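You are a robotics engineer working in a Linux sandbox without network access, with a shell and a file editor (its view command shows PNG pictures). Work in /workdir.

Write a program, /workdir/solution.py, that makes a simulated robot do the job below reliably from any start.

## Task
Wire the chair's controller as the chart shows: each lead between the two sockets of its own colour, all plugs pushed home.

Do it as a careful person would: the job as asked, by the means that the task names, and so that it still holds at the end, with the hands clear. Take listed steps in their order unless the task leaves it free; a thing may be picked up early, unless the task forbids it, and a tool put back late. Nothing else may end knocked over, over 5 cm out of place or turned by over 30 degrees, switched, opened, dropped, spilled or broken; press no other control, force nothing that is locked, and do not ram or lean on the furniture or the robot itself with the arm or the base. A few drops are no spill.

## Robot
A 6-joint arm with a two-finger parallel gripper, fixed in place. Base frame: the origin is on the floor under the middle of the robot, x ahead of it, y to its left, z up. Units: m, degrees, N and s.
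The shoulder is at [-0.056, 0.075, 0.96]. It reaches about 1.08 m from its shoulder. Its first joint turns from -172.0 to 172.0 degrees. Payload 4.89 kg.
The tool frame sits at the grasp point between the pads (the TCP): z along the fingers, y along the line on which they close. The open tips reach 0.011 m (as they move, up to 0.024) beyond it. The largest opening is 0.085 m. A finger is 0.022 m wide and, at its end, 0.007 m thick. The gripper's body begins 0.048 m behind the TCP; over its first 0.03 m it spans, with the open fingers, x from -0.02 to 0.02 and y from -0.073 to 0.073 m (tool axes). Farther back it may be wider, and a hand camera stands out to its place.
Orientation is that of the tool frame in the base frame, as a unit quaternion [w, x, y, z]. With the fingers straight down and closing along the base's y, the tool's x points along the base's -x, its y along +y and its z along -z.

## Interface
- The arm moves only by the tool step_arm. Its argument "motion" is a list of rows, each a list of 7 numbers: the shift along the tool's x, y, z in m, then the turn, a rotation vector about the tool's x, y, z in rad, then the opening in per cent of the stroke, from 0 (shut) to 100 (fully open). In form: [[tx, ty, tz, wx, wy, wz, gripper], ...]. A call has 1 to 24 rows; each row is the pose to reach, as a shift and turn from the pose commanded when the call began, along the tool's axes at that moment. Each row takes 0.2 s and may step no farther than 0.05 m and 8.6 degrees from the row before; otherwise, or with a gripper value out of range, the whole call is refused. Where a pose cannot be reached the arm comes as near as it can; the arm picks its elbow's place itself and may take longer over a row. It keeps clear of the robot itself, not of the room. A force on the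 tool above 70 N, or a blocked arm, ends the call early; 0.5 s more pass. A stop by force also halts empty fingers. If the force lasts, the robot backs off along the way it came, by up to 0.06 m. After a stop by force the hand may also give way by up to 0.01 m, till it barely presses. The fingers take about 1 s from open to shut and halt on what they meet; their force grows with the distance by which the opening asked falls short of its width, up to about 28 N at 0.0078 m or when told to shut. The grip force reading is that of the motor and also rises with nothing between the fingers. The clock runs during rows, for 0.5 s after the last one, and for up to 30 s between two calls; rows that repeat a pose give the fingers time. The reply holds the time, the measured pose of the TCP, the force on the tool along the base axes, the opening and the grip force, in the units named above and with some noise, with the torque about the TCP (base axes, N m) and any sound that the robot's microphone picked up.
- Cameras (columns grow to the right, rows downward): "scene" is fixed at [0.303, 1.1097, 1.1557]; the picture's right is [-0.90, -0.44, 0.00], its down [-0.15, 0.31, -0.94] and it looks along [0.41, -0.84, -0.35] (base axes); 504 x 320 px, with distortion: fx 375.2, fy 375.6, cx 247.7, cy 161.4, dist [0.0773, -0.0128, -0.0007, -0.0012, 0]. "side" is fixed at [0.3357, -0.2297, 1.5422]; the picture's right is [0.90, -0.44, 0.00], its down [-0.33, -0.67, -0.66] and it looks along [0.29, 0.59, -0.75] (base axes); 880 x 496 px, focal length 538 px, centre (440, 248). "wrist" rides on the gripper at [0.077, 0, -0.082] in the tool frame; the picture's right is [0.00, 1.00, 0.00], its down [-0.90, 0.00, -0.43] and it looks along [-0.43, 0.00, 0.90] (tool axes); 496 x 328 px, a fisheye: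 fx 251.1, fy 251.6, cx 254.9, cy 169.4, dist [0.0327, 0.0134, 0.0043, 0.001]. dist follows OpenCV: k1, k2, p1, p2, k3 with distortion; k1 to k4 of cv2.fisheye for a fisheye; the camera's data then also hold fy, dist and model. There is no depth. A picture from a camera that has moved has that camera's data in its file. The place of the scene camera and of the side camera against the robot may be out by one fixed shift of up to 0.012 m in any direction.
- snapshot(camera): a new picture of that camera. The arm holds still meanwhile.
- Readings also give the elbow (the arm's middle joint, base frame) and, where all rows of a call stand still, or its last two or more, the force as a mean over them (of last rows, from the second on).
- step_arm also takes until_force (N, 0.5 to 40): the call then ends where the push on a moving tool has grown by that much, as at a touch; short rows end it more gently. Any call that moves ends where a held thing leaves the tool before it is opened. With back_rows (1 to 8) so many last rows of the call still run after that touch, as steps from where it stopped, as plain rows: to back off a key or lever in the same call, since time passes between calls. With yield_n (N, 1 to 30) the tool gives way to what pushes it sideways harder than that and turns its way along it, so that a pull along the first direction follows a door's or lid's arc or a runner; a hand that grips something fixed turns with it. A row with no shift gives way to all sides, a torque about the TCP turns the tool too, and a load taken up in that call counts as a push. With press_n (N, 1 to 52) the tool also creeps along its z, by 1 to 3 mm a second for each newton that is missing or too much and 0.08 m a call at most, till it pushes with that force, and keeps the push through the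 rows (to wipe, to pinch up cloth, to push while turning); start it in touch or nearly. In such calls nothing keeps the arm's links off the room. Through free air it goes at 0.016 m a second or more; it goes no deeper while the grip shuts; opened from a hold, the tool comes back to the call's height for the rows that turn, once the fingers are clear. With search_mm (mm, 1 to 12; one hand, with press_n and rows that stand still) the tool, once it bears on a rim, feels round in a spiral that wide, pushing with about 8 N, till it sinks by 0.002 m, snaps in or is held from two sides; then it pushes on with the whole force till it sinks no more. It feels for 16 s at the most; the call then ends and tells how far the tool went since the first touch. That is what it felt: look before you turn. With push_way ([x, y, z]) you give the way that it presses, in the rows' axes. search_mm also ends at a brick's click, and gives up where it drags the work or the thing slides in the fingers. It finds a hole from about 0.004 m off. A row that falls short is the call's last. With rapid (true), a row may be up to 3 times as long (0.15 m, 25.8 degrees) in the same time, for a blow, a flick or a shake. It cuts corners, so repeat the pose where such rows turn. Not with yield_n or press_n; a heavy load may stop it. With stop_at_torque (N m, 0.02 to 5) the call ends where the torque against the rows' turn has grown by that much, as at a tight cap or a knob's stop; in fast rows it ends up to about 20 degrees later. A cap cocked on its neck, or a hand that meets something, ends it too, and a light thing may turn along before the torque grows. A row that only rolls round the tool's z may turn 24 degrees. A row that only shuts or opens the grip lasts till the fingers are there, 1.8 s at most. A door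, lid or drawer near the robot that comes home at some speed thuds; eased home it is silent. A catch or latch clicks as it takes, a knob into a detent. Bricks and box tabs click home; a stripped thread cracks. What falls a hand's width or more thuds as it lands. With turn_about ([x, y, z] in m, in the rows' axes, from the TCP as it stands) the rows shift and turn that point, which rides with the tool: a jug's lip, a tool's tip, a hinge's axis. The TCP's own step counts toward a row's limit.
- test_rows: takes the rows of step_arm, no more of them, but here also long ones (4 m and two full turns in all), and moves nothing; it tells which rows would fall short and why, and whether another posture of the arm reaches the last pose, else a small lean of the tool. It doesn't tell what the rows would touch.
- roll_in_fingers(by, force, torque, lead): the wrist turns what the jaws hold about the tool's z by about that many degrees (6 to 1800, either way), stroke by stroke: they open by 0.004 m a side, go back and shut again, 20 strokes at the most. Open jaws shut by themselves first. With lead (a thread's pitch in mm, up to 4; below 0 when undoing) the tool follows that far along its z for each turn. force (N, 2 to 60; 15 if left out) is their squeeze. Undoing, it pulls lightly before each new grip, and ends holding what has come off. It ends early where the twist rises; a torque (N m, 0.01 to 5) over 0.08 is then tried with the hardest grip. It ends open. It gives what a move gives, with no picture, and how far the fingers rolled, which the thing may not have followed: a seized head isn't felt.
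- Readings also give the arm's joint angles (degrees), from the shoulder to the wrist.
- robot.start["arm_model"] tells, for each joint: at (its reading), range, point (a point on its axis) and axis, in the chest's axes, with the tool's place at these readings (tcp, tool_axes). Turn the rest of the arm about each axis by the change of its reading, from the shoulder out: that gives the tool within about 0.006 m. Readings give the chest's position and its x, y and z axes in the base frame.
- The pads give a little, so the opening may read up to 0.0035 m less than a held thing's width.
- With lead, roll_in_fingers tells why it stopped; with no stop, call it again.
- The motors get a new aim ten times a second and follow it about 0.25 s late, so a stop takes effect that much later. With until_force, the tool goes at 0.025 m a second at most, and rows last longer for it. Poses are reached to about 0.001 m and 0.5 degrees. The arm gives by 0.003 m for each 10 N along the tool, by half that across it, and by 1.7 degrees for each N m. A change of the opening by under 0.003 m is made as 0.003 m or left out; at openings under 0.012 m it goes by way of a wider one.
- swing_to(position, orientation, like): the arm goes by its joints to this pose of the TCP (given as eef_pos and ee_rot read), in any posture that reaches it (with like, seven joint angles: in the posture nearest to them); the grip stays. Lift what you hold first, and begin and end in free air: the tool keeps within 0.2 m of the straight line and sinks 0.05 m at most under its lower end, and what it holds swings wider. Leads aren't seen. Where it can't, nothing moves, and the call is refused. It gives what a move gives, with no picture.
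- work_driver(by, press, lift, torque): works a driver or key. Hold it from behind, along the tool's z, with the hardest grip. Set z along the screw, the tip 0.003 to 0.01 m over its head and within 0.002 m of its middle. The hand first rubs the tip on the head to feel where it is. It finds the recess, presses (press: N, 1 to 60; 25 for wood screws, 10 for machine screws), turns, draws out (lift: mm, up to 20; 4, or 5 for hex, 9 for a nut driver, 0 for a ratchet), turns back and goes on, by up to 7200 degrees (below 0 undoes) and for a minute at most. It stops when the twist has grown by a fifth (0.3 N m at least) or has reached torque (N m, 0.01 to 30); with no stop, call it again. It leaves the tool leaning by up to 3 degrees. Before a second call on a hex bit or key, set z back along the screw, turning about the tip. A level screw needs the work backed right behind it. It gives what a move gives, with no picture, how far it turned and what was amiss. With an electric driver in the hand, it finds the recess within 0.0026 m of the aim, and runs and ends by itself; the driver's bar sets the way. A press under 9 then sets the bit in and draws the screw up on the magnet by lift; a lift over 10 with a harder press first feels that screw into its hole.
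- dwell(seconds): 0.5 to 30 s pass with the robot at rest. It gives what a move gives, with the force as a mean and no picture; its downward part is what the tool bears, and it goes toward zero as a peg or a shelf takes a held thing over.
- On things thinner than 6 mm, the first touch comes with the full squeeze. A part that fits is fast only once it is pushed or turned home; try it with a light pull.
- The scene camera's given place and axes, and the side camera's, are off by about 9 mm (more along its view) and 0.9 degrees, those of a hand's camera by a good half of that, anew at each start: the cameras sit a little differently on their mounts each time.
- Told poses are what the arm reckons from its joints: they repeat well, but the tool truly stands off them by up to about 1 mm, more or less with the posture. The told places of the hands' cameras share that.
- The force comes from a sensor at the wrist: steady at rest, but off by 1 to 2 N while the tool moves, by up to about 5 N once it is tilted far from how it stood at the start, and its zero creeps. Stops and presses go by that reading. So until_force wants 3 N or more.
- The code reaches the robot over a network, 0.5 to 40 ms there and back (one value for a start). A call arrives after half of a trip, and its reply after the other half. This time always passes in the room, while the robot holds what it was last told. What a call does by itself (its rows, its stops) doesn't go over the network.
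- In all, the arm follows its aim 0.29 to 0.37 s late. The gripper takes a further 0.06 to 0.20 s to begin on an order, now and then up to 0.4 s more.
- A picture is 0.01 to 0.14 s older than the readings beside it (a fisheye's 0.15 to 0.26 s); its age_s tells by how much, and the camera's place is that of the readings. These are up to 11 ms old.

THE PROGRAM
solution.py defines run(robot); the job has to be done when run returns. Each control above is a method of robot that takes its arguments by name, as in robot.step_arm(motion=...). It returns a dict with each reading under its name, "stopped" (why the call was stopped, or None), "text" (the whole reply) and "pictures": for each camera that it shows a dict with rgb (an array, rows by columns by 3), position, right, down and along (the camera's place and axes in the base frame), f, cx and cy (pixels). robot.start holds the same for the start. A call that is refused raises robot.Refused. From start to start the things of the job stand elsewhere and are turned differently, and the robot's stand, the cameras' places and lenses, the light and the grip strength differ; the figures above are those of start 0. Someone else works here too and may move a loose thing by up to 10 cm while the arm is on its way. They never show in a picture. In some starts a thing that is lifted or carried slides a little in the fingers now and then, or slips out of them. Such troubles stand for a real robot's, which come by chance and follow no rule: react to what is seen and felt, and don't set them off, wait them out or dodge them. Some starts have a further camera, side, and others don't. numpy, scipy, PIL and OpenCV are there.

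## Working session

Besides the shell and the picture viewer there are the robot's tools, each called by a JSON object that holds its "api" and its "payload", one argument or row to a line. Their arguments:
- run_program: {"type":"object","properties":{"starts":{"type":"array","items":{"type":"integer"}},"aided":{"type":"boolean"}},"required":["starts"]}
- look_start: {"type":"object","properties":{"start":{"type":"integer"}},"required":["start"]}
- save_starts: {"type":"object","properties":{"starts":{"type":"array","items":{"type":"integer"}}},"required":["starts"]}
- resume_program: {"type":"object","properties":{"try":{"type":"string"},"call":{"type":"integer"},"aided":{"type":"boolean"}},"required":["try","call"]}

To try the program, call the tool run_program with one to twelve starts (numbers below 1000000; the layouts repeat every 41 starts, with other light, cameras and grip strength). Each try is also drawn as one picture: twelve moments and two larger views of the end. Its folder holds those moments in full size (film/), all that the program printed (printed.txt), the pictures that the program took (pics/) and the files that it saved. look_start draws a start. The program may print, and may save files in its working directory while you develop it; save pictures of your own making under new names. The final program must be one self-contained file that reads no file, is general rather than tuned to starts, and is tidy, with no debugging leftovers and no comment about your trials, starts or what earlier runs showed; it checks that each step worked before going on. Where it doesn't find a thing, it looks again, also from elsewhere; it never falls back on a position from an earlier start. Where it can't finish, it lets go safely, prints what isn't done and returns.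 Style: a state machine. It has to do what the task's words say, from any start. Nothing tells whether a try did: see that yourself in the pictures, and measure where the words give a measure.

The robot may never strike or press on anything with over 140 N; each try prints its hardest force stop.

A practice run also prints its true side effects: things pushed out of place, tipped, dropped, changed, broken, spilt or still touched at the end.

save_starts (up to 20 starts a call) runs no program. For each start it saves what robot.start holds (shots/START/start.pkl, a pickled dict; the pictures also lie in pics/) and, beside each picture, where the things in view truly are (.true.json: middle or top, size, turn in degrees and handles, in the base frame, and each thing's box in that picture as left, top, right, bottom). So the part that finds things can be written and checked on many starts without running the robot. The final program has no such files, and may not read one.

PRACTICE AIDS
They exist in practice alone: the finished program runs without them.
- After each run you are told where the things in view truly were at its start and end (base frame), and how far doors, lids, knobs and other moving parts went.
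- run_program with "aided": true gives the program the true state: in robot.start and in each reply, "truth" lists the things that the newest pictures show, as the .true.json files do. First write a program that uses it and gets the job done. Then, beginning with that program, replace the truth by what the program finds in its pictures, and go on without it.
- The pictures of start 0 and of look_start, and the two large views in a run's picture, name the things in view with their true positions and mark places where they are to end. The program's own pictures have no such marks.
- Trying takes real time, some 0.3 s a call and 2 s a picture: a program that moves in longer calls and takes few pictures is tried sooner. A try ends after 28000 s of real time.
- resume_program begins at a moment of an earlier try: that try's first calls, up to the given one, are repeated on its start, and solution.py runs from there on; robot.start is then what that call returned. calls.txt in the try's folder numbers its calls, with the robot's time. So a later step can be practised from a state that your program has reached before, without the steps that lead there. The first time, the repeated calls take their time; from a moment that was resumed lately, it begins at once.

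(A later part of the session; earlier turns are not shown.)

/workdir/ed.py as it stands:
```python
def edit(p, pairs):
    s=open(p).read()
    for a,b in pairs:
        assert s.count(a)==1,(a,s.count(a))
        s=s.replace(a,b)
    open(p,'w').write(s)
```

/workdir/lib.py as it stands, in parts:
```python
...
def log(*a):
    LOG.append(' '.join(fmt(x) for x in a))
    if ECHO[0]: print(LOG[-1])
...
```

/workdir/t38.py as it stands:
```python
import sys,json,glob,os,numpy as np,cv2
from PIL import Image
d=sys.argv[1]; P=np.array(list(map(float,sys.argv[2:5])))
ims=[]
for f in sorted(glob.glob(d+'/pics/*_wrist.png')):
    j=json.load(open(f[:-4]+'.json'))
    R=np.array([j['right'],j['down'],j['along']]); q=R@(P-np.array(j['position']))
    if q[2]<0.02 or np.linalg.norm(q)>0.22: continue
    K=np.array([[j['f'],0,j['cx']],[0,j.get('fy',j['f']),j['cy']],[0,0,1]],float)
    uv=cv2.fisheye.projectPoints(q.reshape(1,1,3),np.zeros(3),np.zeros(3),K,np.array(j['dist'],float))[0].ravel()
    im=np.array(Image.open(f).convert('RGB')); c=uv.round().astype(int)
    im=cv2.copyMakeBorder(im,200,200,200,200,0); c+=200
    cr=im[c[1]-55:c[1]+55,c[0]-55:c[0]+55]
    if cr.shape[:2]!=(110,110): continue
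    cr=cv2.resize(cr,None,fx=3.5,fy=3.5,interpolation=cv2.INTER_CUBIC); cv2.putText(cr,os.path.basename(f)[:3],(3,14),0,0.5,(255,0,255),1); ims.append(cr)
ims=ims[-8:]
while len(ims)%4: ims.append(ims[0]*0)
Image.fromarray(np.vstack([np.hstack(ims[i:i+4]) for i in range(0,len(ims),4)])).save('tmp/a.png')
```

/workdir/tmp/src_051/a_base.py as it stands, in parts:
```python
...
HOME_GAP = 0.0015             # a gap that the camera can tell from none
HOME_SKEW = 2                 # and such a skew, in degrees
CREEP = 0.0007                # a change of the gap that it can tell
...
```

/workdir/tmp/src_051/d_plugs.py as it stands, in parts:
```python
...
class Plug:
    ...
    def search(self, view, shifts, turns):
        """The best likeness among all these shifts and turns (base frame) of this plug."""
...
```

{"api": "run_program", "payload": {
  "starts": [536,537,538,539,540,541,542,543,544,545,546,547]
}}

```text
start 536: the program ran to its end; ended at 647 s after 393 calls; force stops 0; side effects: none; picture: runs/051_start536/film.png
truly, at the start (base frame, m): red lead middle [0.572, 0.284, 0.743]; red plug middle [0.679, 0.206, 0.747], turned -103.0 degrees; red plug middle [0.702, 0.307, 0.747], turned -103.0 degrees; blue lead middle [0.567, 0.571, 0.743]; blue plug middle [0.658, 0.475, 0.747], turned -113.0 degrees; blue plug middle [0.7, 0.57, 0.747], turned -113.0 degrees; yellow lead middle [0.685, 0.279, 0.744]; yellow plug middle [0.798, 0.338, 0.747], turned -82.0 degrees; yellow plug middle [0.813, 0.235, 0.747], turned -82.0 degrees; green lead middle [0.646, 0.149, 0.743]; green plug middle [0.783, 0.142, 0.747], turned -121.0 degrees; green plug middle [0.729, 0.053, 0.747], turned -121.0 degrees; white lead middle [0.667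, -0.165, 0.743]; white plug middle [0.79, -0.114, 0.747], turned -90.0 degrees; white plug middle [0.789, -0.218, 0.747], turned -90.0 degrees
truly, at the end (base frame, m): red lead middle [0.73, 0.343, 0.762]; red plug middle [0.85, 0.285, 0.782], turned -90.0 degrees; red plug middle [0.85, 0.396, 0.782], turned -90.0 degrees; blue lead middle [0.754, 0.389, 0.772]; blue plug middle [0.85, 0.243, 0.782], turned -90.0 degrees; blue plug middle [0.85, 0.535, 0.782], turned -90.0 degrees; yellow lead middle [0.732, 0.104, 0.762]; yellow plug middle [0.85, 0.158, 0.782], turned -90.0 degrees; yellow plug middle [0.85, 0.035, 0.782], turned -90.0 degrees; green lead middle [0.747, 0.067, 0.762]; green plug middle [0.85, 0.2, 0.782], turned -90.0 degrees; green plug middle [0.85, -0.058, 0.782], turned -90.0 degrees; white lead middle [0.747, -0.015, 0.767]; white plug middle [0.85, 0.116, 0.782], turned -90.0 degrees; white plug middle [0.85, -0.15, 0.782], turned -90.0 degrees; limit switch middle [1.056, 0.702, 0.753], turned -90.0 degrees
All leads are wired.

start 537: the program ran to its end; ended at 649 s after 390 calls; force stops 0; side effects: none; picture: runs/051_start537/film.png
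truly, at the start (base frame, m): red lead middle [0.466, 0.285, 0.743]; red plug middle [0.594, 0.251, 0.747], turned -82.0 degrees; red plug middle [0.579, 0.354, 0.747], turned -82.0 degrees; blue lead middle [0.544, 0.495, 0.743]; blue plug middle [0.663, 0.437, 0.747], turned -93.0 degrees; blue plug middle [0.668, 0.541, 0.747], turned -93.0 degrees; yellow lead middle [0.469, 0.245, 0.744]; yellow plug middle [0.584, 0.311, 0.747], turned -83.0 degrees; yellow plug middle [0.597, 0.208, 0.747], turned -83.0 degrees; green lead middle [0.533, 0.104, 0.743]; green plug middle [0.65, 0.167, 0.747], turned -85.0 degrees; green plug middle [0.659, 0.063, 0.747], turned -85.0 degrees; white lead middle [0.401, 0.091, 0.743]; white plug middle [0.534, 0.095, 0.747], turned -111.0 degrees; white plug middle [0.495, -0.002, 0.747], turned -112.0 degrees
truly, at the end (base frame, m): red lead middle [0.58, 0.387, 0.762]; red plug middle [0.7, 0.334, 0.782], turned -90.0 degrees; red plug middle [0.7, 0.445, 0.782], turned -90.0 degrees; blue lead middle [0.606, 0.439, 0.763]; blue plug middle [0.7, 0.292, 0.782], turned -90.0 degrees; blue plug middle [0.7, 0.585, 0.782], turned -90.0 degrees; yellow lead middle [0.581, 0.156, 0.762]; yellow plug middle [0.7, 0.208, 0.782], turned -90.0 degrees; yellow plug middle [0.7, 0.085, 0.782], turned -90.0 degrees; green lead middle [0.595, 0.121, 0.764]; green plug middle [0.7, 0.25, 0.782], turned -89.0 degrees; green plug middle [0.7, -0.008, 0.782], turned -91.0 degrees; white lead middle [0.597, 0.032, 0.766]; white plug middle [0.7, 0.166, 0.782], turned -90.0 degrees; white plug middle [0.7, -0.1, 0.782], turned -90.0 degrees; limit switch middle [0.906, 0.752, 0.753], turned -90.0 degrees
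All leads are wired.

start 538: the program ran to its end; ended at 629 s after 401 calls; force stops 0; side effects: none; picture: runs/051_start538/film.png
truly, at the start (base frame, m): red lead middle [0.621, 0.448, 0.743]; red plug middle [0.754, 0.439, 0.747], turned -71.0 degrees; red plug middle [0.72, 0.537, 0.747], turned -71.0 degrees; blue lead middle [0.539, 0.585, 0.743]; blue plug middle [0.672, 0.589, 0.747], turned -65.0 degrees; blue plug middle [0.628, 0.683, 0.747], turned -65.0 degrees; yellow lead middle [0.593, 0.32, 0.743]; yellow plug middle [0.729, 0.334, 0.747], turned -107.0 degrees; yellow plug middle [0.688, 0.235, 0.747], turned -101.0 degrees; green lead middle [0.519, 0.237, 0.744]; green plug middle [0.648, 0.286, 0.747], turned -91.0 degrees; green plug middle [0.633, 0.175, 0.747], turned -94.0 degrees; white lead middle [0.653, -0.094, 0.743]; white plug middle [0.774, -0.039, 0.747], turned -88.0 degrees; white plug middle [0.777, -0.142, 0.747], turned -88.0 degrees
truly, at the end (base frame, m): red lead middle [0.68, 0.438, 0.762]; red plug middle [0.8, 0.384, 0.782], turned -90.0 degrees; red plug middle [0.8, 0.496, 0.782], turned -90.0 degrees; blue lead middle [0.704, 0.489, 0.771]; blue plug middle [0.8, 0.343, 0.782], turned -90.0 degrees; blue plug middle [0.8, 0.636, 0.782], turned -90.0 degrees; yellow lead middle [0.681, 0.2, 0.761]; yellow plug middle [0.8, 0.259, 0.782], turned -90.0 degrees; yellow plug middle [0.8, 0.136, 0.782], turned -90.0 degrees; green lead middle [0.695, 0.173, 0.767]; green plug middle [0.8, 0.3, 0.782], turned -90.0 degrees; green plug middle [0.8, 0.043, 0.782], turned -91.0 degrees; white lead middle [0.697, 0.084, 0.768]; white plug middle [0.8, 0.216, 0.782], turned -90.0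 degrees; white plug middle [0.8, -0.05, 0.782], turned -90.0 degrees; limit switch middle [1.006, 0.802, 0.753], turned -90.0 degrees
All leads are wired.

start 539: the program ran to its end; ended at 659 s after 407 calls; force stops 0; side effects: none; picture: runs/051_start539/film.png
truly, at the start (base frame, m): red lead middle [0.592, 0.337, 0.743]; red plug middle [0.724, 0.348, 0.747], turned -63.0 degrees; red plug middle [0.676, 0.44, 0.747], turned -63.0 degrees; blue lead middle [0.677, 0.549, 0.743]; blue plug middle [0.795, 0.489, 0.747], turned -94.0 degrees; blue plug middle [0.802, 0.592, 0.747], turned -94.0 degrees; yellow lead middle [0.658, 0.345, 0.745]; yellow plug middle [0.791, 0.352, 0.747], turned -109.0 degrees; yellow plug middle [0.756, 0.254, 0.747], turned -112.0 degrees; green lead middle [0.668, 0.094, 0.743]; green plug middle [0.775, 0.172, 0.747], turned -77.0 degrees; green plug middle [0.798, 0.071, 0.747], turned -77.0 degrees; white lead middle [0.69, -0.047, 0.743]; white plug middle [0.813, 0.003, 0.747], turned -91.0 degrees; white plug middle [0.81, -0.101, 0.747], turned -91.0 degrees
truly, at the end (base frame, m): red lead middle [0.73, 0.387, 0.761]; red plug middle [0.85, 0.334, 0.782], turned -90.0 degrees; red plug middle [0.85, 0.445, 0.782], turned -90.0 degrees; blue lead middle [0.754, 0.439, 0.771]; blue plug middle [0.85, 0.292, 0.782], turned -90.0 degrees; blue plug middle [0.85, 0.585, 0.782], turned -90.0 degrees; yellow lead middle [0.731, 0.145, 0.762]; yellow plug middle [0.85, 0.208, 0.782], turned -90.0 degrees; yellow plug middle [0.85, 0.085, 0.782], turned -90.0 degrees; green lead middle [0.747, 0.123, 0.762]; green plug middle [0.85, 0.25, 0.782], turned -90.0 degrees; green plug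 middle [0.85, -0.008, 0.782], turned -90.0 degrees; white lead middle [0.749, 0.034, 0.761]; white plug middle [0.85, 0.166, 0.782], turned -90.0 degrees; white plug middle [0.85, -0.1, 0.782], turned -90.0 degrees; limit switch middle [1.056, 0.752, 0.753], turned -90.0 degrees
A green plug may have come loose.
A green plug is not home.
All leads are wired.

start 540: the program ran to its end; ended at 620 s after 383 calls; force stops 0; side effects: none; picture: runs/051_start540/film.png
truly, at the start (base frame, m): red lead middle [0.645, 0.359, 0.745]; red plug middle [0.734, 0.259, 0.747], turned -116.0 degrees; red plug middle [0.778, 0.354, 0.747], turned -113.0 degrees; blue lead middle [0.551, 0.481, 0.743]; blue plug middle [0.682, 0.504, 0.747], turned -57.0 degrees; blue plug middle [0.625, 0.591, 0.747], turned -57.0 degrees; yellow lead middle [0.635, 0.27, 0.743]; yellow plug middle [0.763, 0.305, 0.747], turned -98.0 degrees; yellow plug middle [0.748, 0.202, 0.747], turned -98.0 degrees; green lead middle [0.61, 0.077, 0.743]; green plug middle [0.723, 0.147, 0.747], turned -81.0 degrees; green plug middle [0.739, 0.045, 0.747], turned -81.0 degrees; white lead middle [0.688, -0.101, 0.743]; white plug middle [0.811, -0.051, 0.747], turned -91.0 degrees; white plug middle [0.809, -0.155, 0.747], turned -91.0 degrees
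truly, at the end (base frame, m): red lead middle [0.73, 0.392, 0.762]; red plug middle [0.85, 0.334, 0.782], turned -90.0 degrees; red plug middle [0.85, 0.446, 0.782], turned -90.0 degrees; blue lead middle [0.754, 0.439, 0.771]; blue plug middle [0.85, 0.293, 0.782], turned -90.0 degrees; blue plug middle [0.85, 0.585, 0.782], turned -90.0 degrees; yellow lead middle [0.731, 0.147, 0.762]; yellow plug middle [0.85, 0.208, 0.782], turned -90.0 degrees; yellow plug middle [0.85, 0.086, 0.782], turned -90.0 degrees; green lead middle [0.746, 0.122, 0.766]; green plug middle [0.85, 0.25, 0.782], turned -90.0 degrees; green plug middle [0.85, -0.008, 0.782], turned -90.0 degrees; white lead middle [0.746, 0.034, 0.769]; white plug middle [0.85, 0.166, 0.782], turned -90.0 degrees; white plug middle [0.85, -0.1, 0.782], turned -90.0 degrees; limit switch middle [1.056, 0.752, 0.753], turned -90.0 degrees
All leads are wired.

start 541: the program ran to its end; ended at 624 s after 399 calls; force stops 0; side effects: none; picture: runs/051_start541/film.png
truly, at the start (base frame, m): red lead middle [0.494, 0.441, 0.743]; red plug middle [0.601, 0.361, 0.747], turned -104.0 degrees; red plug middle [0.625, 0.462, 0.747], turned -104.0 degrees; blue lead middle [0.599, 0.531, 0.743]; blue plug middle [0.707, 0.443, 0.747], turned -97.0 degrees; blue plug middle [0.719, 0.546, 0.747], turned -97.0 degrees; yellow lead middle [0.571, 0.234, 0.743]; yellow plug middle [0.673, 0.311, 0.747], turned -72.0 degrees; yellow plug middle [0.705, 0.212, 0.747], turned -72.0 degrees; green lead middle [0.488, 0.07, 0.743]; green plug middle [0.582, 0.164, 0.747], turned -68.0 degrees; green plug middle [0.621, 0.068, 0.747], turned -68.0 degrees; white lead middle [0.595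, -0.175, 0.743]; white plug middle [0.689, -0.082, 0.747], turned -68.0 degrees; white plug middle [0.727, -0.179, 0.747], turned -68.0 degrees
truly, at the end (base frame, m): red lead middle [0.63, 0.386, 0.762]; red plug middle [0.75, 0.334, 0.782], turned -90.0 degrees; red plug middle [0.75, 0.445, 0.782], turned -90.0 degrees; blue lead middle [0.655, 0.446, 0.768]; blue plug middle [0.75, 0.293, 0.782], turned -90.0 degrees; blue plug middle [0.749, 0.585, 0.782], turned -87.0 degrees; yellow lead middle [0.631, 0.153, 0.762]; yellow plug middle [0.75, 0.208, 0.782], turned -90.0 degrees; yellow plug middle [0.75, 0.085, 0.782], turned -90.0 degrees; green lead middle [0.645, 0.122, 0.765]; green plug middle [0.75, 0.25, 0.782], turned -89.0 degrees; green plug middle [0.75, -0.008, 0.782], turned -91.0 degrees; white lead middle [0.646, 0.035, 0.769]; white plug middle [0.75, 0.166, 0.782], turned -90.0 degrees; white plug middle [0.75, -0.1, 0.782], turned -90.0 degrees; limit switch middle [1.043, 0.709, 0.753], turned -92.0 degrees
All leads are wired.

start 542: the program ran to its end; ended at 638 s after 395 calls; force stops 0; side effects: none; picture: runs/051_start542/film.png
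truly, at the start (base frame, m): red lead middle [0.571, 0.415, 0.745]; red plug middle [0.701, 0.429, 0.747], turned -61.0 degrees; red plug middle [0.655, 0.521, 0.747], turned -57.0 degrees; blue lead middle [0.542, 0.708, 0.743]; blue plug middle [0.606, 0.592, 0.747], turned -128.0 degrees; blue plug middle [0.67, 0.674, 0.747], turned -128.0 degrees; yellow lead middle [0.598, 0.315, 0.744]; yellow plug middle [0.73, 0.332, 0.747], turned -104.0 degrees; yellow plug middle [0.702, 0.233, 0.747], turned -107.0 degrees; green lead middle [0.614, 0.14, 0.744]; green plug middle [0.746, 0.187, 0.747], turned -104.0 degrees; green plug middle [0.721, 0.086, 0.747], turned -104.0 degrees; white lead middle [0.519, 0.018, 0.743]; white plug middle [0.61, 0.115, 0.747], turned -66.0 degrees; white plug middle [0.651, 0.019, 0.747], turned -67.0 degrees
truly, at the end (base frame, m): red lead middle [0.697, 0.398, 0.764]; red plug middle [0.8, 0.384, 0.782], turned -90.0 degrees; red plug middle [0.8, 0.495, 0.782], turned -90.0 degrees; blue lead middle [0.704, 0.489, 0.769]; blue plug middle [0.8, 0.342, 0.782], turned -90.0 degrees; blue plug middle [0.8, 0.636, 0.782], turned -90.0 degrees; yellow lead middle [0.697, 0.238, 0.762]; yellow plug middle [0.8, 0.259, 0.782], turned -90.0 degrees; yellow plug middle [0.8, 0.136, 0.782], turned -90.0 degrees; green lead middle [0.699, 0.162, 0.763]; green plug middle [0.8, 0.3, 0.782], turned -90.0 degrees; green plug middle [0.8, 0.042, 0.782], turned -90.0 degrees; white lead middle [0.697, 0.085, 0.765]; white plug middle [0.8, 0.217, 0.782], turned -90.0 degrees; white plug middle [0.8, -0.05, 0.782], turned -90.0 degrees; limit switch middle [1.006, 0.802, 0.753], turned -90.0 degrees
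All leads are wired.

start 543: the program ran to its end; ended at 632 s after 389 calls; force stops 0; side effects: none; picture: runs/051_start543/film.png
truly, at the start (base frame, m): red lead middle [0.61, 0.423, 0.743]; red plug middle [0.74, 0.399, 0.747], turned -78.0 degrees; red plug middle [0.718, 0.5, 0.747], turned -78.0 degrees; blue lead middle [0.589, 0.685, 0.743]; blue plug middle [0.671, 0.58, 0.747], turned -119.0 degrees; blue plug middle [0.721, 0.671, 0.747], turned -119.0 degrees; yellow lead middle [0.679, 0.352, 0.747]; yellow plug middle [0.766, 0.449, 0.747], turned -62.0 degrees; yellow plug middle [0.814, 0.357, 0.747], turned -62.0 degrees; green lead middle [0.574, 0.3, 0.743]; green plug middle [0.705, 0.277, 0.747], turned -123.0 degrees; green plug middle [0.648, 0.19, 0.747], turned -123.0 degrees; white lead middle [0.667, 0.079, 0.743]; white plug middle [0.799, 0.09, 0.747], turned -108.0 degrees; white plug middle [0.766, -0.009, 0.747], turned -108.0 degrees
truly, at the end (base frame, m): red lead middle [0.73, 0.437, 0.761]; red plug middle [0.85, 0.384, 0.782], turned -90.0 degrees; red plug middle [0.85, 0.495, 0.782], turned -90.0 degrees; blue lead middle [0.754, 0.488, 0.771]; blue plug middle [0.85, 0.342, 0.782], turned -90.0 degrees; blue plug middle [0.85, 0.635, 0.782], turned -90.0 degrees; yellow lead middle [0.731, 0.201, 0.763]; yellow plug middle [0.85, 0.258, 0.782], turned -90.0 degrees; yellow plug middle [0.85, 0.135, 0.782], turned -90.0 degrees; green lead middle [0.747, 0.172, 0.762]; green plug middle [0.85, 0.3, 0.782], turned -90.0 degrees; green plug middle [0.85, 0.042, 0.782], turned -90.0 degrees; white lead middle [0.749, 0.084, 0.761]; white plug middle [0.85, 0.216, 0.782], turned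 -90.0 degrees; white plug middle [0.85, -0.05, 0.782], turned -90.0 degrees; limit switch middle [1.143, 0.758, 0.753], turned -92.0 degrees
All leads are wired.

start 544: the program ran to its end; ended at 636 s after 388 calls; force stops 0; side effects: none; picture: runs/051_start544/film.png
truly, at the start (base frame, m): red lead middle [0.569, 0.302, 0.743]; red plug middle [0.693, 0.257, 0.747], turned -87.0 degrees; red plug middle [0.688, 0.361, 0.747], turned -87.0 degrees; blue lead middle [0.509, 0.642, 0.743]; blue plug middle [0.604, 0.55, 0.747], turned -111.0 degrees; blue plug middle [0.642, 0.647, 0.747], turned -111.0 degrees; yellow lead middle [0.572, 0.244, 0.744]; yellow plug middle [0.692, 0.299, 0.747], turned -89.0 degrees; yellow plug middle [0.695, 0.195, 0.747], turned -89.0 degrees; green lead middle [0.547, 0.096, 0.743]; green plug middle [0.677, 0.122, 0.747], turned -102.0 degrees; green plug middle [0.655, 0.02, 0.747], turned -102.0 degrees; white lead middle [0.562, -0.046, 0.743]; white plug middle [0.693, -0.067, 0.747], turned -122.0 degrees; white plug middle [0.638, -0.155, 0.747], turned -122.0 degrees
truly, at the end (base frame, m): red lead middle [0.63, 0.392, 0.761]; red plug middle [0.75, 0.334, 0.782], turned -90.0 degrees; red plug middle [0.75, 0.445, 0.782], turned -90.0 degrees; blue lead middle [0.654, 0.439, 0.771]; blue plug middle [0.75, 0.292, 0.782], turned -90.0 degrees; blue plug middle [0.75, 0.585, 0.782], turned -90.0 degrees; yellow lead middle [0.631, 0.147, 0.761]; yellow plug middle [0.75, 0.208, 0.782], turned -90.0 degrees; yellow plug middle [0.75, 0.085, 0.782], turned -90.0 degrees; green lead middle [0.645, 0.123, 0.765]; green plug middle [0.75, 0.25, 0.782], turned -90.0 degrees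; green plug middle [0.75, -0.008, 0.782], turned -90.0 degrees; white lead middle [0.647, 0.034, 0.769]; white plug middle [0.75, 0.166, 0.782], turned -90.0 degrees; white plug middle [0.75, -0.1, 0.782], turned -90.0 degrees; limit switch middle [0.956, 0.752, 0.753], turned -90.0 degrees
All leads are wired.

start 545: the program ran to its end; ended at 605 s after 382 calls; force stops 0; side effects: none; picture: runs/051_start545/film.png
truly, at the start (base frame, m): red lead middle [0.471, 0.396, 0.744]; red plug middle [0.602, 0.399, 0.747], turned -68.0 degrees; red plug middle [0.561, 0.499, 0.747], turned -61.0 degrees; blue lead middle [0.484, 0.494, 0.743]; blue plug middle [0.615, 0.459, 0.747], turned -81.0 degrees; blue plug middle [0.595, 0.561, 0.747], turned -81.0 degrees; yellow lead middle [0.463, 0.291, 0.745]; yellow plug middle [0.584, 0.337, 0.747], turned -93.0 degrees; yellow plug middle [0.586, 0.239, 0.747], turned -93.0 degrees; green lead middle [0.466, 0.193, 0.745]; green plug middle [0.568, 0.284, 0.747], turned -69.0 degrees; green plug middle [0.595, 0.184, 0.747], turned -72.0 degrees; white lead middle [0.505, -0.087, 0.743]; white plug middle [0.618, -0.018, 0.747], turned -82.0 degrees; white plug middle [0.633, -0.121, 0.747], turned -82.0 degrees
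truly, at the end (base frame, m): red lead middle [0.58, 0.442, 0.762]; red plug middle [0.7, 0.384, 0.782], turned -90.0 degrees; red plug middle [0.7, 0.495, 0.782], turned -90.0 degrees; blue lead middle [0.605, 0.488, 0.768]; blue plug middle [0.7, 0.342, 0.782], turned -90.0 degrees; blue plug middle [0.7, 0.635, 0.782], turned -90.0 degrees; yellow lead middle [0.594, 0.172, 0.76]; yellow plug middle [0.7, 0.258, 0.782], turned -90.0 degrees; yellow plug middle [0.7, 0.135, 0.782], turned -90.0 degrees; green lead middle [0.595, 0.17, 0.763]; green plug middle [0.7, 0.3, 0.782], turned -89.0 degrees; green plug middle [0.7, 0.042, 0.782], turned -91.0 degrees; white lead middle [0.597, 0.084, 0.767]; white plug middle [0.7, 0.216, 0.782], turned -90.0 degrees; white plug middle [0.7, -0.05, 0.782], turned -90.0 degrees; limit switch middle [0.906, 0.802, 0.753], turned -90.0 degrees
All leads are wired.

start 546: the program ran to its end; ended at 639 s after 394 calls; force stops 0; side effects: none; picture: runs/051_start546/film.png
truly, at the start (base frame, m): red lead middle [0.652, 0.442, 0.743]; red plug middle [0.759, 0.364, 0.747], turned -103.0 degrees; red plug middle [0.783, 0.465, 0.747], turned -103.0 degrees; blue lead middle [0.648, 0.658, 0.743]; blue plug middle [0.719, 0.546, 0.747], turned -124.0 degrees; blue plug middle [0.778, 0.632, 0.747], turned -124.0 degrees; yellow lead middle [0.637, 0.3, 0.743]; yellow plug middle [0.769, 0.308, 0.747], turned -110.0 degrees; yellow plug middle [0.734, 0.21, 0.747], turned -110.0 degrees; green lead middle [0.688, 0.041, 0.743]; green plug middle [0.791, 0.124, 0.747], turned -75.0 degrees; green plug middle [0.819, 0.023, 0.747], turned -75.0 degrees; white lead middle [0.66, -0.168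, 0.743]; white plug middle [0.761, -0.082, 0.747], turned -73.0 degrees; white plug middle [0.792, -0.181, 0.747], turned -73.0 degrees
truly, at the end (base frame, m): red lead middle [0.73, 0.388, 0.762]; red plug middle [0.85, 0.335, 0.782], turned -90.0 degrees; red plug middle [0.85, 0.446, 0.782], turned -90.0 degrees; blue lead middle [0.754, 0.439, 0.771]; blue plug middle [0.85, 0.293, 0.782], turned -90.0 degrees; blue plug middle [0.85, 0.586, 0.782], turned -90.0 degrees; yellow lead middle [0.731, 0.148, 0.761]; yellow plug middle [0.85, 0.208, 0.782], turned -90.0 degrees; yellow plug middle [0.85, 0.086, 0.782], turned -90.0 degrees; green lead middle [0.746, 0.122, 0.765]; green plug middle [0.85, 0.25, 0.782], turned -90.0 degrees; green plug middle [0.85, -0.008, 0.782], turned -90.0 degrees; white lead middle [0.747, 0.034, 0.769]; white plug middle [0.85, 0.166, 0.782], turned -90.0 degrees; white plug middle [0.85, -0.1, 0.782], turned -90.0 degrees; limit switch middle [1.056, 0.752, 0.753], turned -90.0 degrees
All leads are wired.

start 547: the program ran to its end; ended at 631 s after 384 calls; force stops 0; side effects: none; picture: runs/051_start547/film.png
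truly, at the start (base frame, m): red lead middle [0.504, 0.381, 0.743]; red plug middle [0.61, 0.301, 0.747], turned -104.0 degrees; red plug middle [0.635, 0.402, 0.747], turned -104.0 degrees; blue lead middle [0.505, 0.564, 0.743]; blue plug middle [0.633, 0.53, 0.747], turned -82.0 degrees; blue plug middle [0.618, 0.633, 0.747], turned -82.0 degrees; yellow lead middle [0.467, 0.143, 0.745]; yellow plug middle [0.555, 0.243, 0.747], turned -65.0 degrees; yellow plug middle [0.6, 0.149, 0.747], turned -64.0 degrees; green lead middle [0.546, 0.131, 0.743]; green plug middle [0.665, 0.188, 0.747], turned -88.0 degrees; green plug middle [0.67, 0.084, 0.747], turned -89.0 degrees; white lead middle [0.42, 0.028, 0.743]; white plug middle [0.555, 0.029, 0.747], turned -108.0 degrees; white plug middle [0.511, -0.065, 0.747], turned -114.0 degrees
truly, at the end (base frame, m): red lead middle [0.58, 0.338, 0.762]; red plug middle [0.7, 0.284, 0.782], turned -90.0 degrees; red plug middle [0.7, 0.395, 0.782], turned -90.0 degrees; blue lead middle [0.604, 0.389, 0.771]; blue plug middle [0.7, 0.242, 0.782], turned -90.0 degrees; blue plug middle [0.7, 0.535, 0.782], turned -90.0 degrees; yellow lead middle [0.581, 0.095, 0.763]; yellow plug middle [0.7, 0.158, 0.782], turned -90.0 degrees; yellow plug middle [0.7, 0.035, 0.782], turned -90.0 degrees; green lead middle [0.596, 0.07, 0.76]; green plug middle [0.7, 0.2, 0.782], turned -89.0 degrees; green plug middle [0.7, -0.058, 0.782], turned -90.0 degrees; white lead middle [0.597, -0.016, 0.765]; white plug middle [0.7, 0.116, 0.782], turned -90.0 degrees; white plug middle [0.7, -0.15, 0.782], turned -90.0 degrees; parts bin middle [0.98, 0.7, 0.782], turned -92.0 degrees
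All leads are wired.
```

```bash
cd /workdir && python3 build.py lib; cmp solution.py tmp/solution_051.py && echo same; python3 t30.py runs/051_start541 2>&1 | grep blue; python3 t38.py runs/051_start541 0.745 0.585 0.782; tail -8 runs/051_start541/calls.txt; sed -n '/^def locate_seated/,/^def /p' src/d_plugs.py
```

```text
same
214_wrist.png blue [0.761 0.292 0.782] (0.74, 'gap', -0.3, 'dz', 0.0, 'skew', 0.1, 'pitch', 0.0)
251_wrist.png blue [0.761 0.585 0.782] (0.75, 'gap', -1.2, 'dz', 0.0, 'skew', 0.3, 'pitch', -0.7)
429_wrist.png blue [0.761 0.292 0.782] (0.71, 'gap', -0.5, 'dz', 0.0, 'skew', -0.5, 'pitch', 0.0)
441_wrist.png blue [0.761 0.585 0.782] (0.79, 'gap', 0.4, 'dz', 0.0, 'skew', 2.0, 'pitch', 0.1)
392 613.4 s snapshot
393 616.5 s step_arm
394 616.5 s snapshot
395 619.5 s step_arm
396 619.6 s snapshot
397 622.6 s step_arm
398 622.6 s snapshot
399 624.3 s step_arm
def locate_seated(socket, view, row):
    """The plug that sticks in this socket, whether home or not; or None."""
    shifts = np.arange(-0.001, 0.013, 0.001)[:, None] * -row.into
    guesses = [seated_plug(socket, row, skew).search(view, shifts, [np.eye(3)]) for skew in (0, -7, 7)]
    straight, *skewed = (guess.fit([view], guess, IN_SOCKET) for guess in guesses)
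    seen = max([straight] + [plug for plug in skewed if plug.score > straight.score + 0.05], key=lambda p: p.score)
    return seen if seen.score > RECOGNISED else None


def cord_maps(view, row, plugs):
```

View /workdir/tmp/a.png

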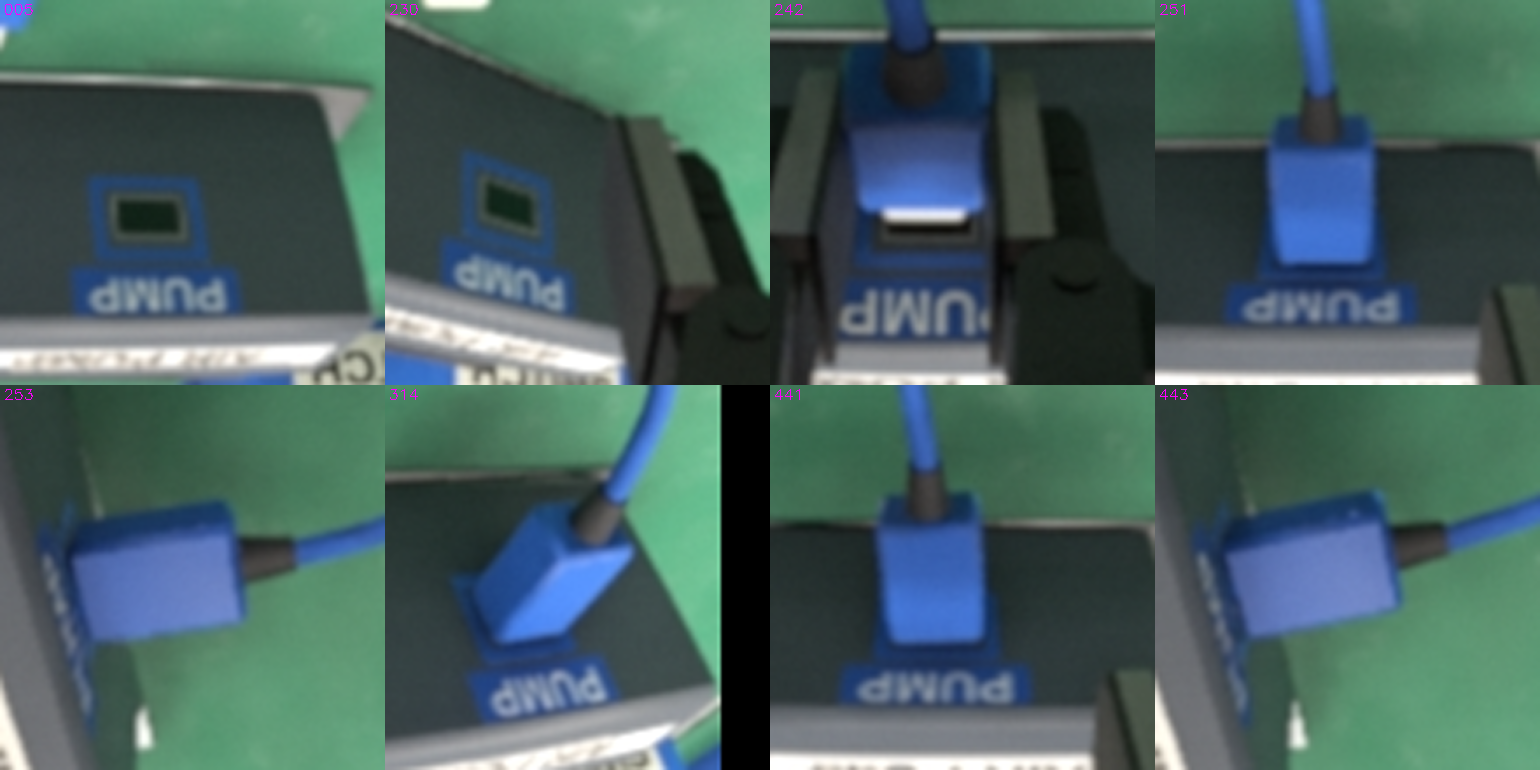

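```bash
cd /workdir && cat > t42.py <<'E'
import re,glob,numpy as np
rows=[]
pat=re.compile(r"# (seat|across) (\w+) \(([\d.]+), 'gap', ([-\d.]+), ([-\d.]+), 'err \[([^\]]*)\]\[([^\]]*)\]'\) ([-\d.]+)")
for f in sorted(glob.glob('runs/04[56]_*/log.txt')+glob.glob('runs/050_*/log.txt')):
    last=None
    for l in open(f):
        m=pat.search(l)
        if not m: continue
        k,c,s,g,sk,e,r,y=m.groups(); e=np.array(e.split(),float); r=np.array(r.split(),float)
        rec=(float(sk),r[2],float(g),float(s))
        if k=='seat': last=(c,y,rec)
        elif last and last[:2]==(c,y): rows.append((f,c,y,last[2],rec)); last=None
A=np.array([r[3]+r[4] for r in rows]); print(len(A))
true=A[:,0]-A[:,1]; true2=A[:,4]-A[:,5]
print('true agree',np.abs(true-true2).max(), np.percentile(abs(true-true2),[50,90,99]))
ok=abs(true)<4
for n,e in (('seat',A[ok,1]),('across',A[ok,5]),('mean',(A[ok,1]+A[ok,5])/2)): print(n,'err pct',np.percentile(abs(e),[50,90,99,100]).round(2))
print('true skew pct',np.percentile(abs(true),[50,75,90,95]).round(2))
mean=(A[:,0]+A[:,4])/2
for lo,hi in ((0,.5),(.5,1),(1,1.25),(1.25,1.5),(1.5,2),(2,3),(3,99)):
    s=(abs(true)>=lo)&(abs(true)<hi)
    if s.any(): print(lo,hi,s.sum(),'seat',abs(A[s,0]).min(),abs(A[s,0]).max(),'mean',abs(mean[s]).min().round(2),abs(mean[s]).max().round(2))
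for r,t,m in zip(rows,true,mean):
    if 1.2<abs(t)<4 or 1.2<abs(m)<4: print(r[0][5:-8],r[1],r[2],'true %.1f'%t,'seat',r[3][0],'across',r[4][0])
E
python3 t42.py; grep -n "IN_SOCKET" src/*.py; sed -n '/^def seated_plug/,/^def /p' src/d_plugs.py; sed -n '/def moved/,/^$/p;/def heading/,/^$/p' src/d_plugs.py
```

```text
581
true agree 360.1 [2.77555756e-17 1.00000000e-01 1.00000000e-01]
seat err pct [0.2 0.5 0.9 1.3]
across err pct [0.3 0.8 1.3 1.5]
mean err pct [0.2  0.55 0.92 1.1 ]
true skew pct [0.1 0.1 1.1 3. ]
0 0.5 486 seat 0.0 1.3 mean 0.0 0.95
0.5 1 12 seat 0.3 1.9 mean 0.2 1.5
1 1.25 30 seat 0.1 1.6 mean 0.0 1.3
1.5 2 8 seat 1.7 3.3 mean 1.65 2.85
2 3 15 seat 1.4 3.2 mean 1.2 3.1
3 99 21 seat 2.2 7.5 mean 2.2 7.85
045_start428 green -0.008 true -1.0 seat -1.9 across -1.1
045_start428 green -0.008 true -1.0 seat -1.6 across -0.9
045_start429 yellow 0.135 true 1.9 seat 2.4 across 1.5
045_start429 yellow 0.135 true 2.0 seat 2.4 across 1.3
045_start429 green 0.042 true -1.1 seat -1.2 across -1.4
045_start433 blue 0.736 true 3.1 seat 2.8 across 1.6
046_start197 green 0.201 true 1.2 seat 0.4 across -0.1
046_start197 green 0.201 true 1.2 seat 0.4 across -0.1
046_start238 yellow 0.035 true -3.0 seat -2.8 across -3.6
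046_start238 yellow 0.035 true -2.9 seat -2.8 across -3.4
046_start238 yellow 0.035 true -3.0 seat -2.2 across -3.0
046_start238 yellow 0.035 true -2.9 seat -2.5 across -3.2
046_start466 white 0.117 true 2.0 seat 1.6 across 2.1
046_start466 white 0.117 true 2.0 seat 3.3 across 2.4
046_start469 green -0.008 true -2.0 seat -1.5 across -1.0
046_start469 green -0.008 true -1.9 seat -2.8 across -1.4
046_start469 green -0.008 true -1.9 seat -1.7 across -1.7
046_start469 green -0.008 true -1.9 seat -1.8 across -1.5
046_start469 green -0.008 true -2.0 seat -3.2 across -1.6
046_start469 green -0.008 true -2.0 seat -1.9 across -1.3
046_start469 green -0.008 true -2.0 seat -1.9 across -1.6
046_start74 yellow 0.158 true 2.1 seat 1.4 across 1.0
046_start74 yellow 0.158 true 2.1 seat 1.6 across 0.9
050_start117 blue 0.686 true 2.0 seat 2.3 across 1.3
050_start117 white 0.267 true 2.1 seat 1.8 across 1.3
050_start158 blue 0.686 true 2.0 seat 2.2 across 1.9
050_start158 white 0.267 true 3.1 seat 3.1 across 2.9
050_start158 white 0.267 true 3.0 seat 2.9 across 2.8
050_start199 blue 0.685 true 2.0 seat 1.7 across 1.1
050_start199 white 0.266 true 2.1 seat 1.5 across 1.2
050_start474 blue 0.735 true 2.8 seat 2.0 across 1.7
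050_start76 blue 0.686 true 1.9 seat 2.3 across 1.6
050_start76 white 0.267 true 1.8 seat 1.9 across 1.5
src/d_plugs.py:172:IN_SOCKET = np.array([0.005, 0.001, 0.0005, 2, 3, 3])
src/d_plugs.py:264:    straight, *skewed = (guess.fit([view], guess, IN_SOCKET) for guess in guesses)
def seated_plug(socket, row, skew=0):
    """The plug of this socket when it is home, or skewed about its nose by so many degrees."""
    axes = turn('z', row.heading + skew)
    nose = socket.place + NOSE_DEPTH * row.into
    return Plug(socket.colour, nose - NOSE[1, 0] * axes[:, 0], axes, 'seated')


def locate_seated(socket, view, row):
    def moved(self, shift=0.0, change=np.eye(3)):
        return Plug(self.colour, self.place + shift, change @ self.axes, self.where)

    def heading(self):
        return heading_of(self.axes[:, 0])
```

```bash
cd /workdir && python3 - <<'E'
from ed import edit
edit('src/a_base.py',[('HOME_SKEW = 2                 #','HOME_SKEW = 1.5               #')])
E
python3 build.py lib; python3 build.py final && python3 lint.py | tail -1 && diff tmp/solution_051.py solution.py; cp solution.py tmp/solution_052.py; rm -rf tmp/src_052; cp -r src tmp/src_052
```

```text
undefined set()
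39c39
< HOME_SKEW = 2                 # and such a skew, in degrees
---
> HOME_SKEW = 1.5               # and such a skew, in degrees
```

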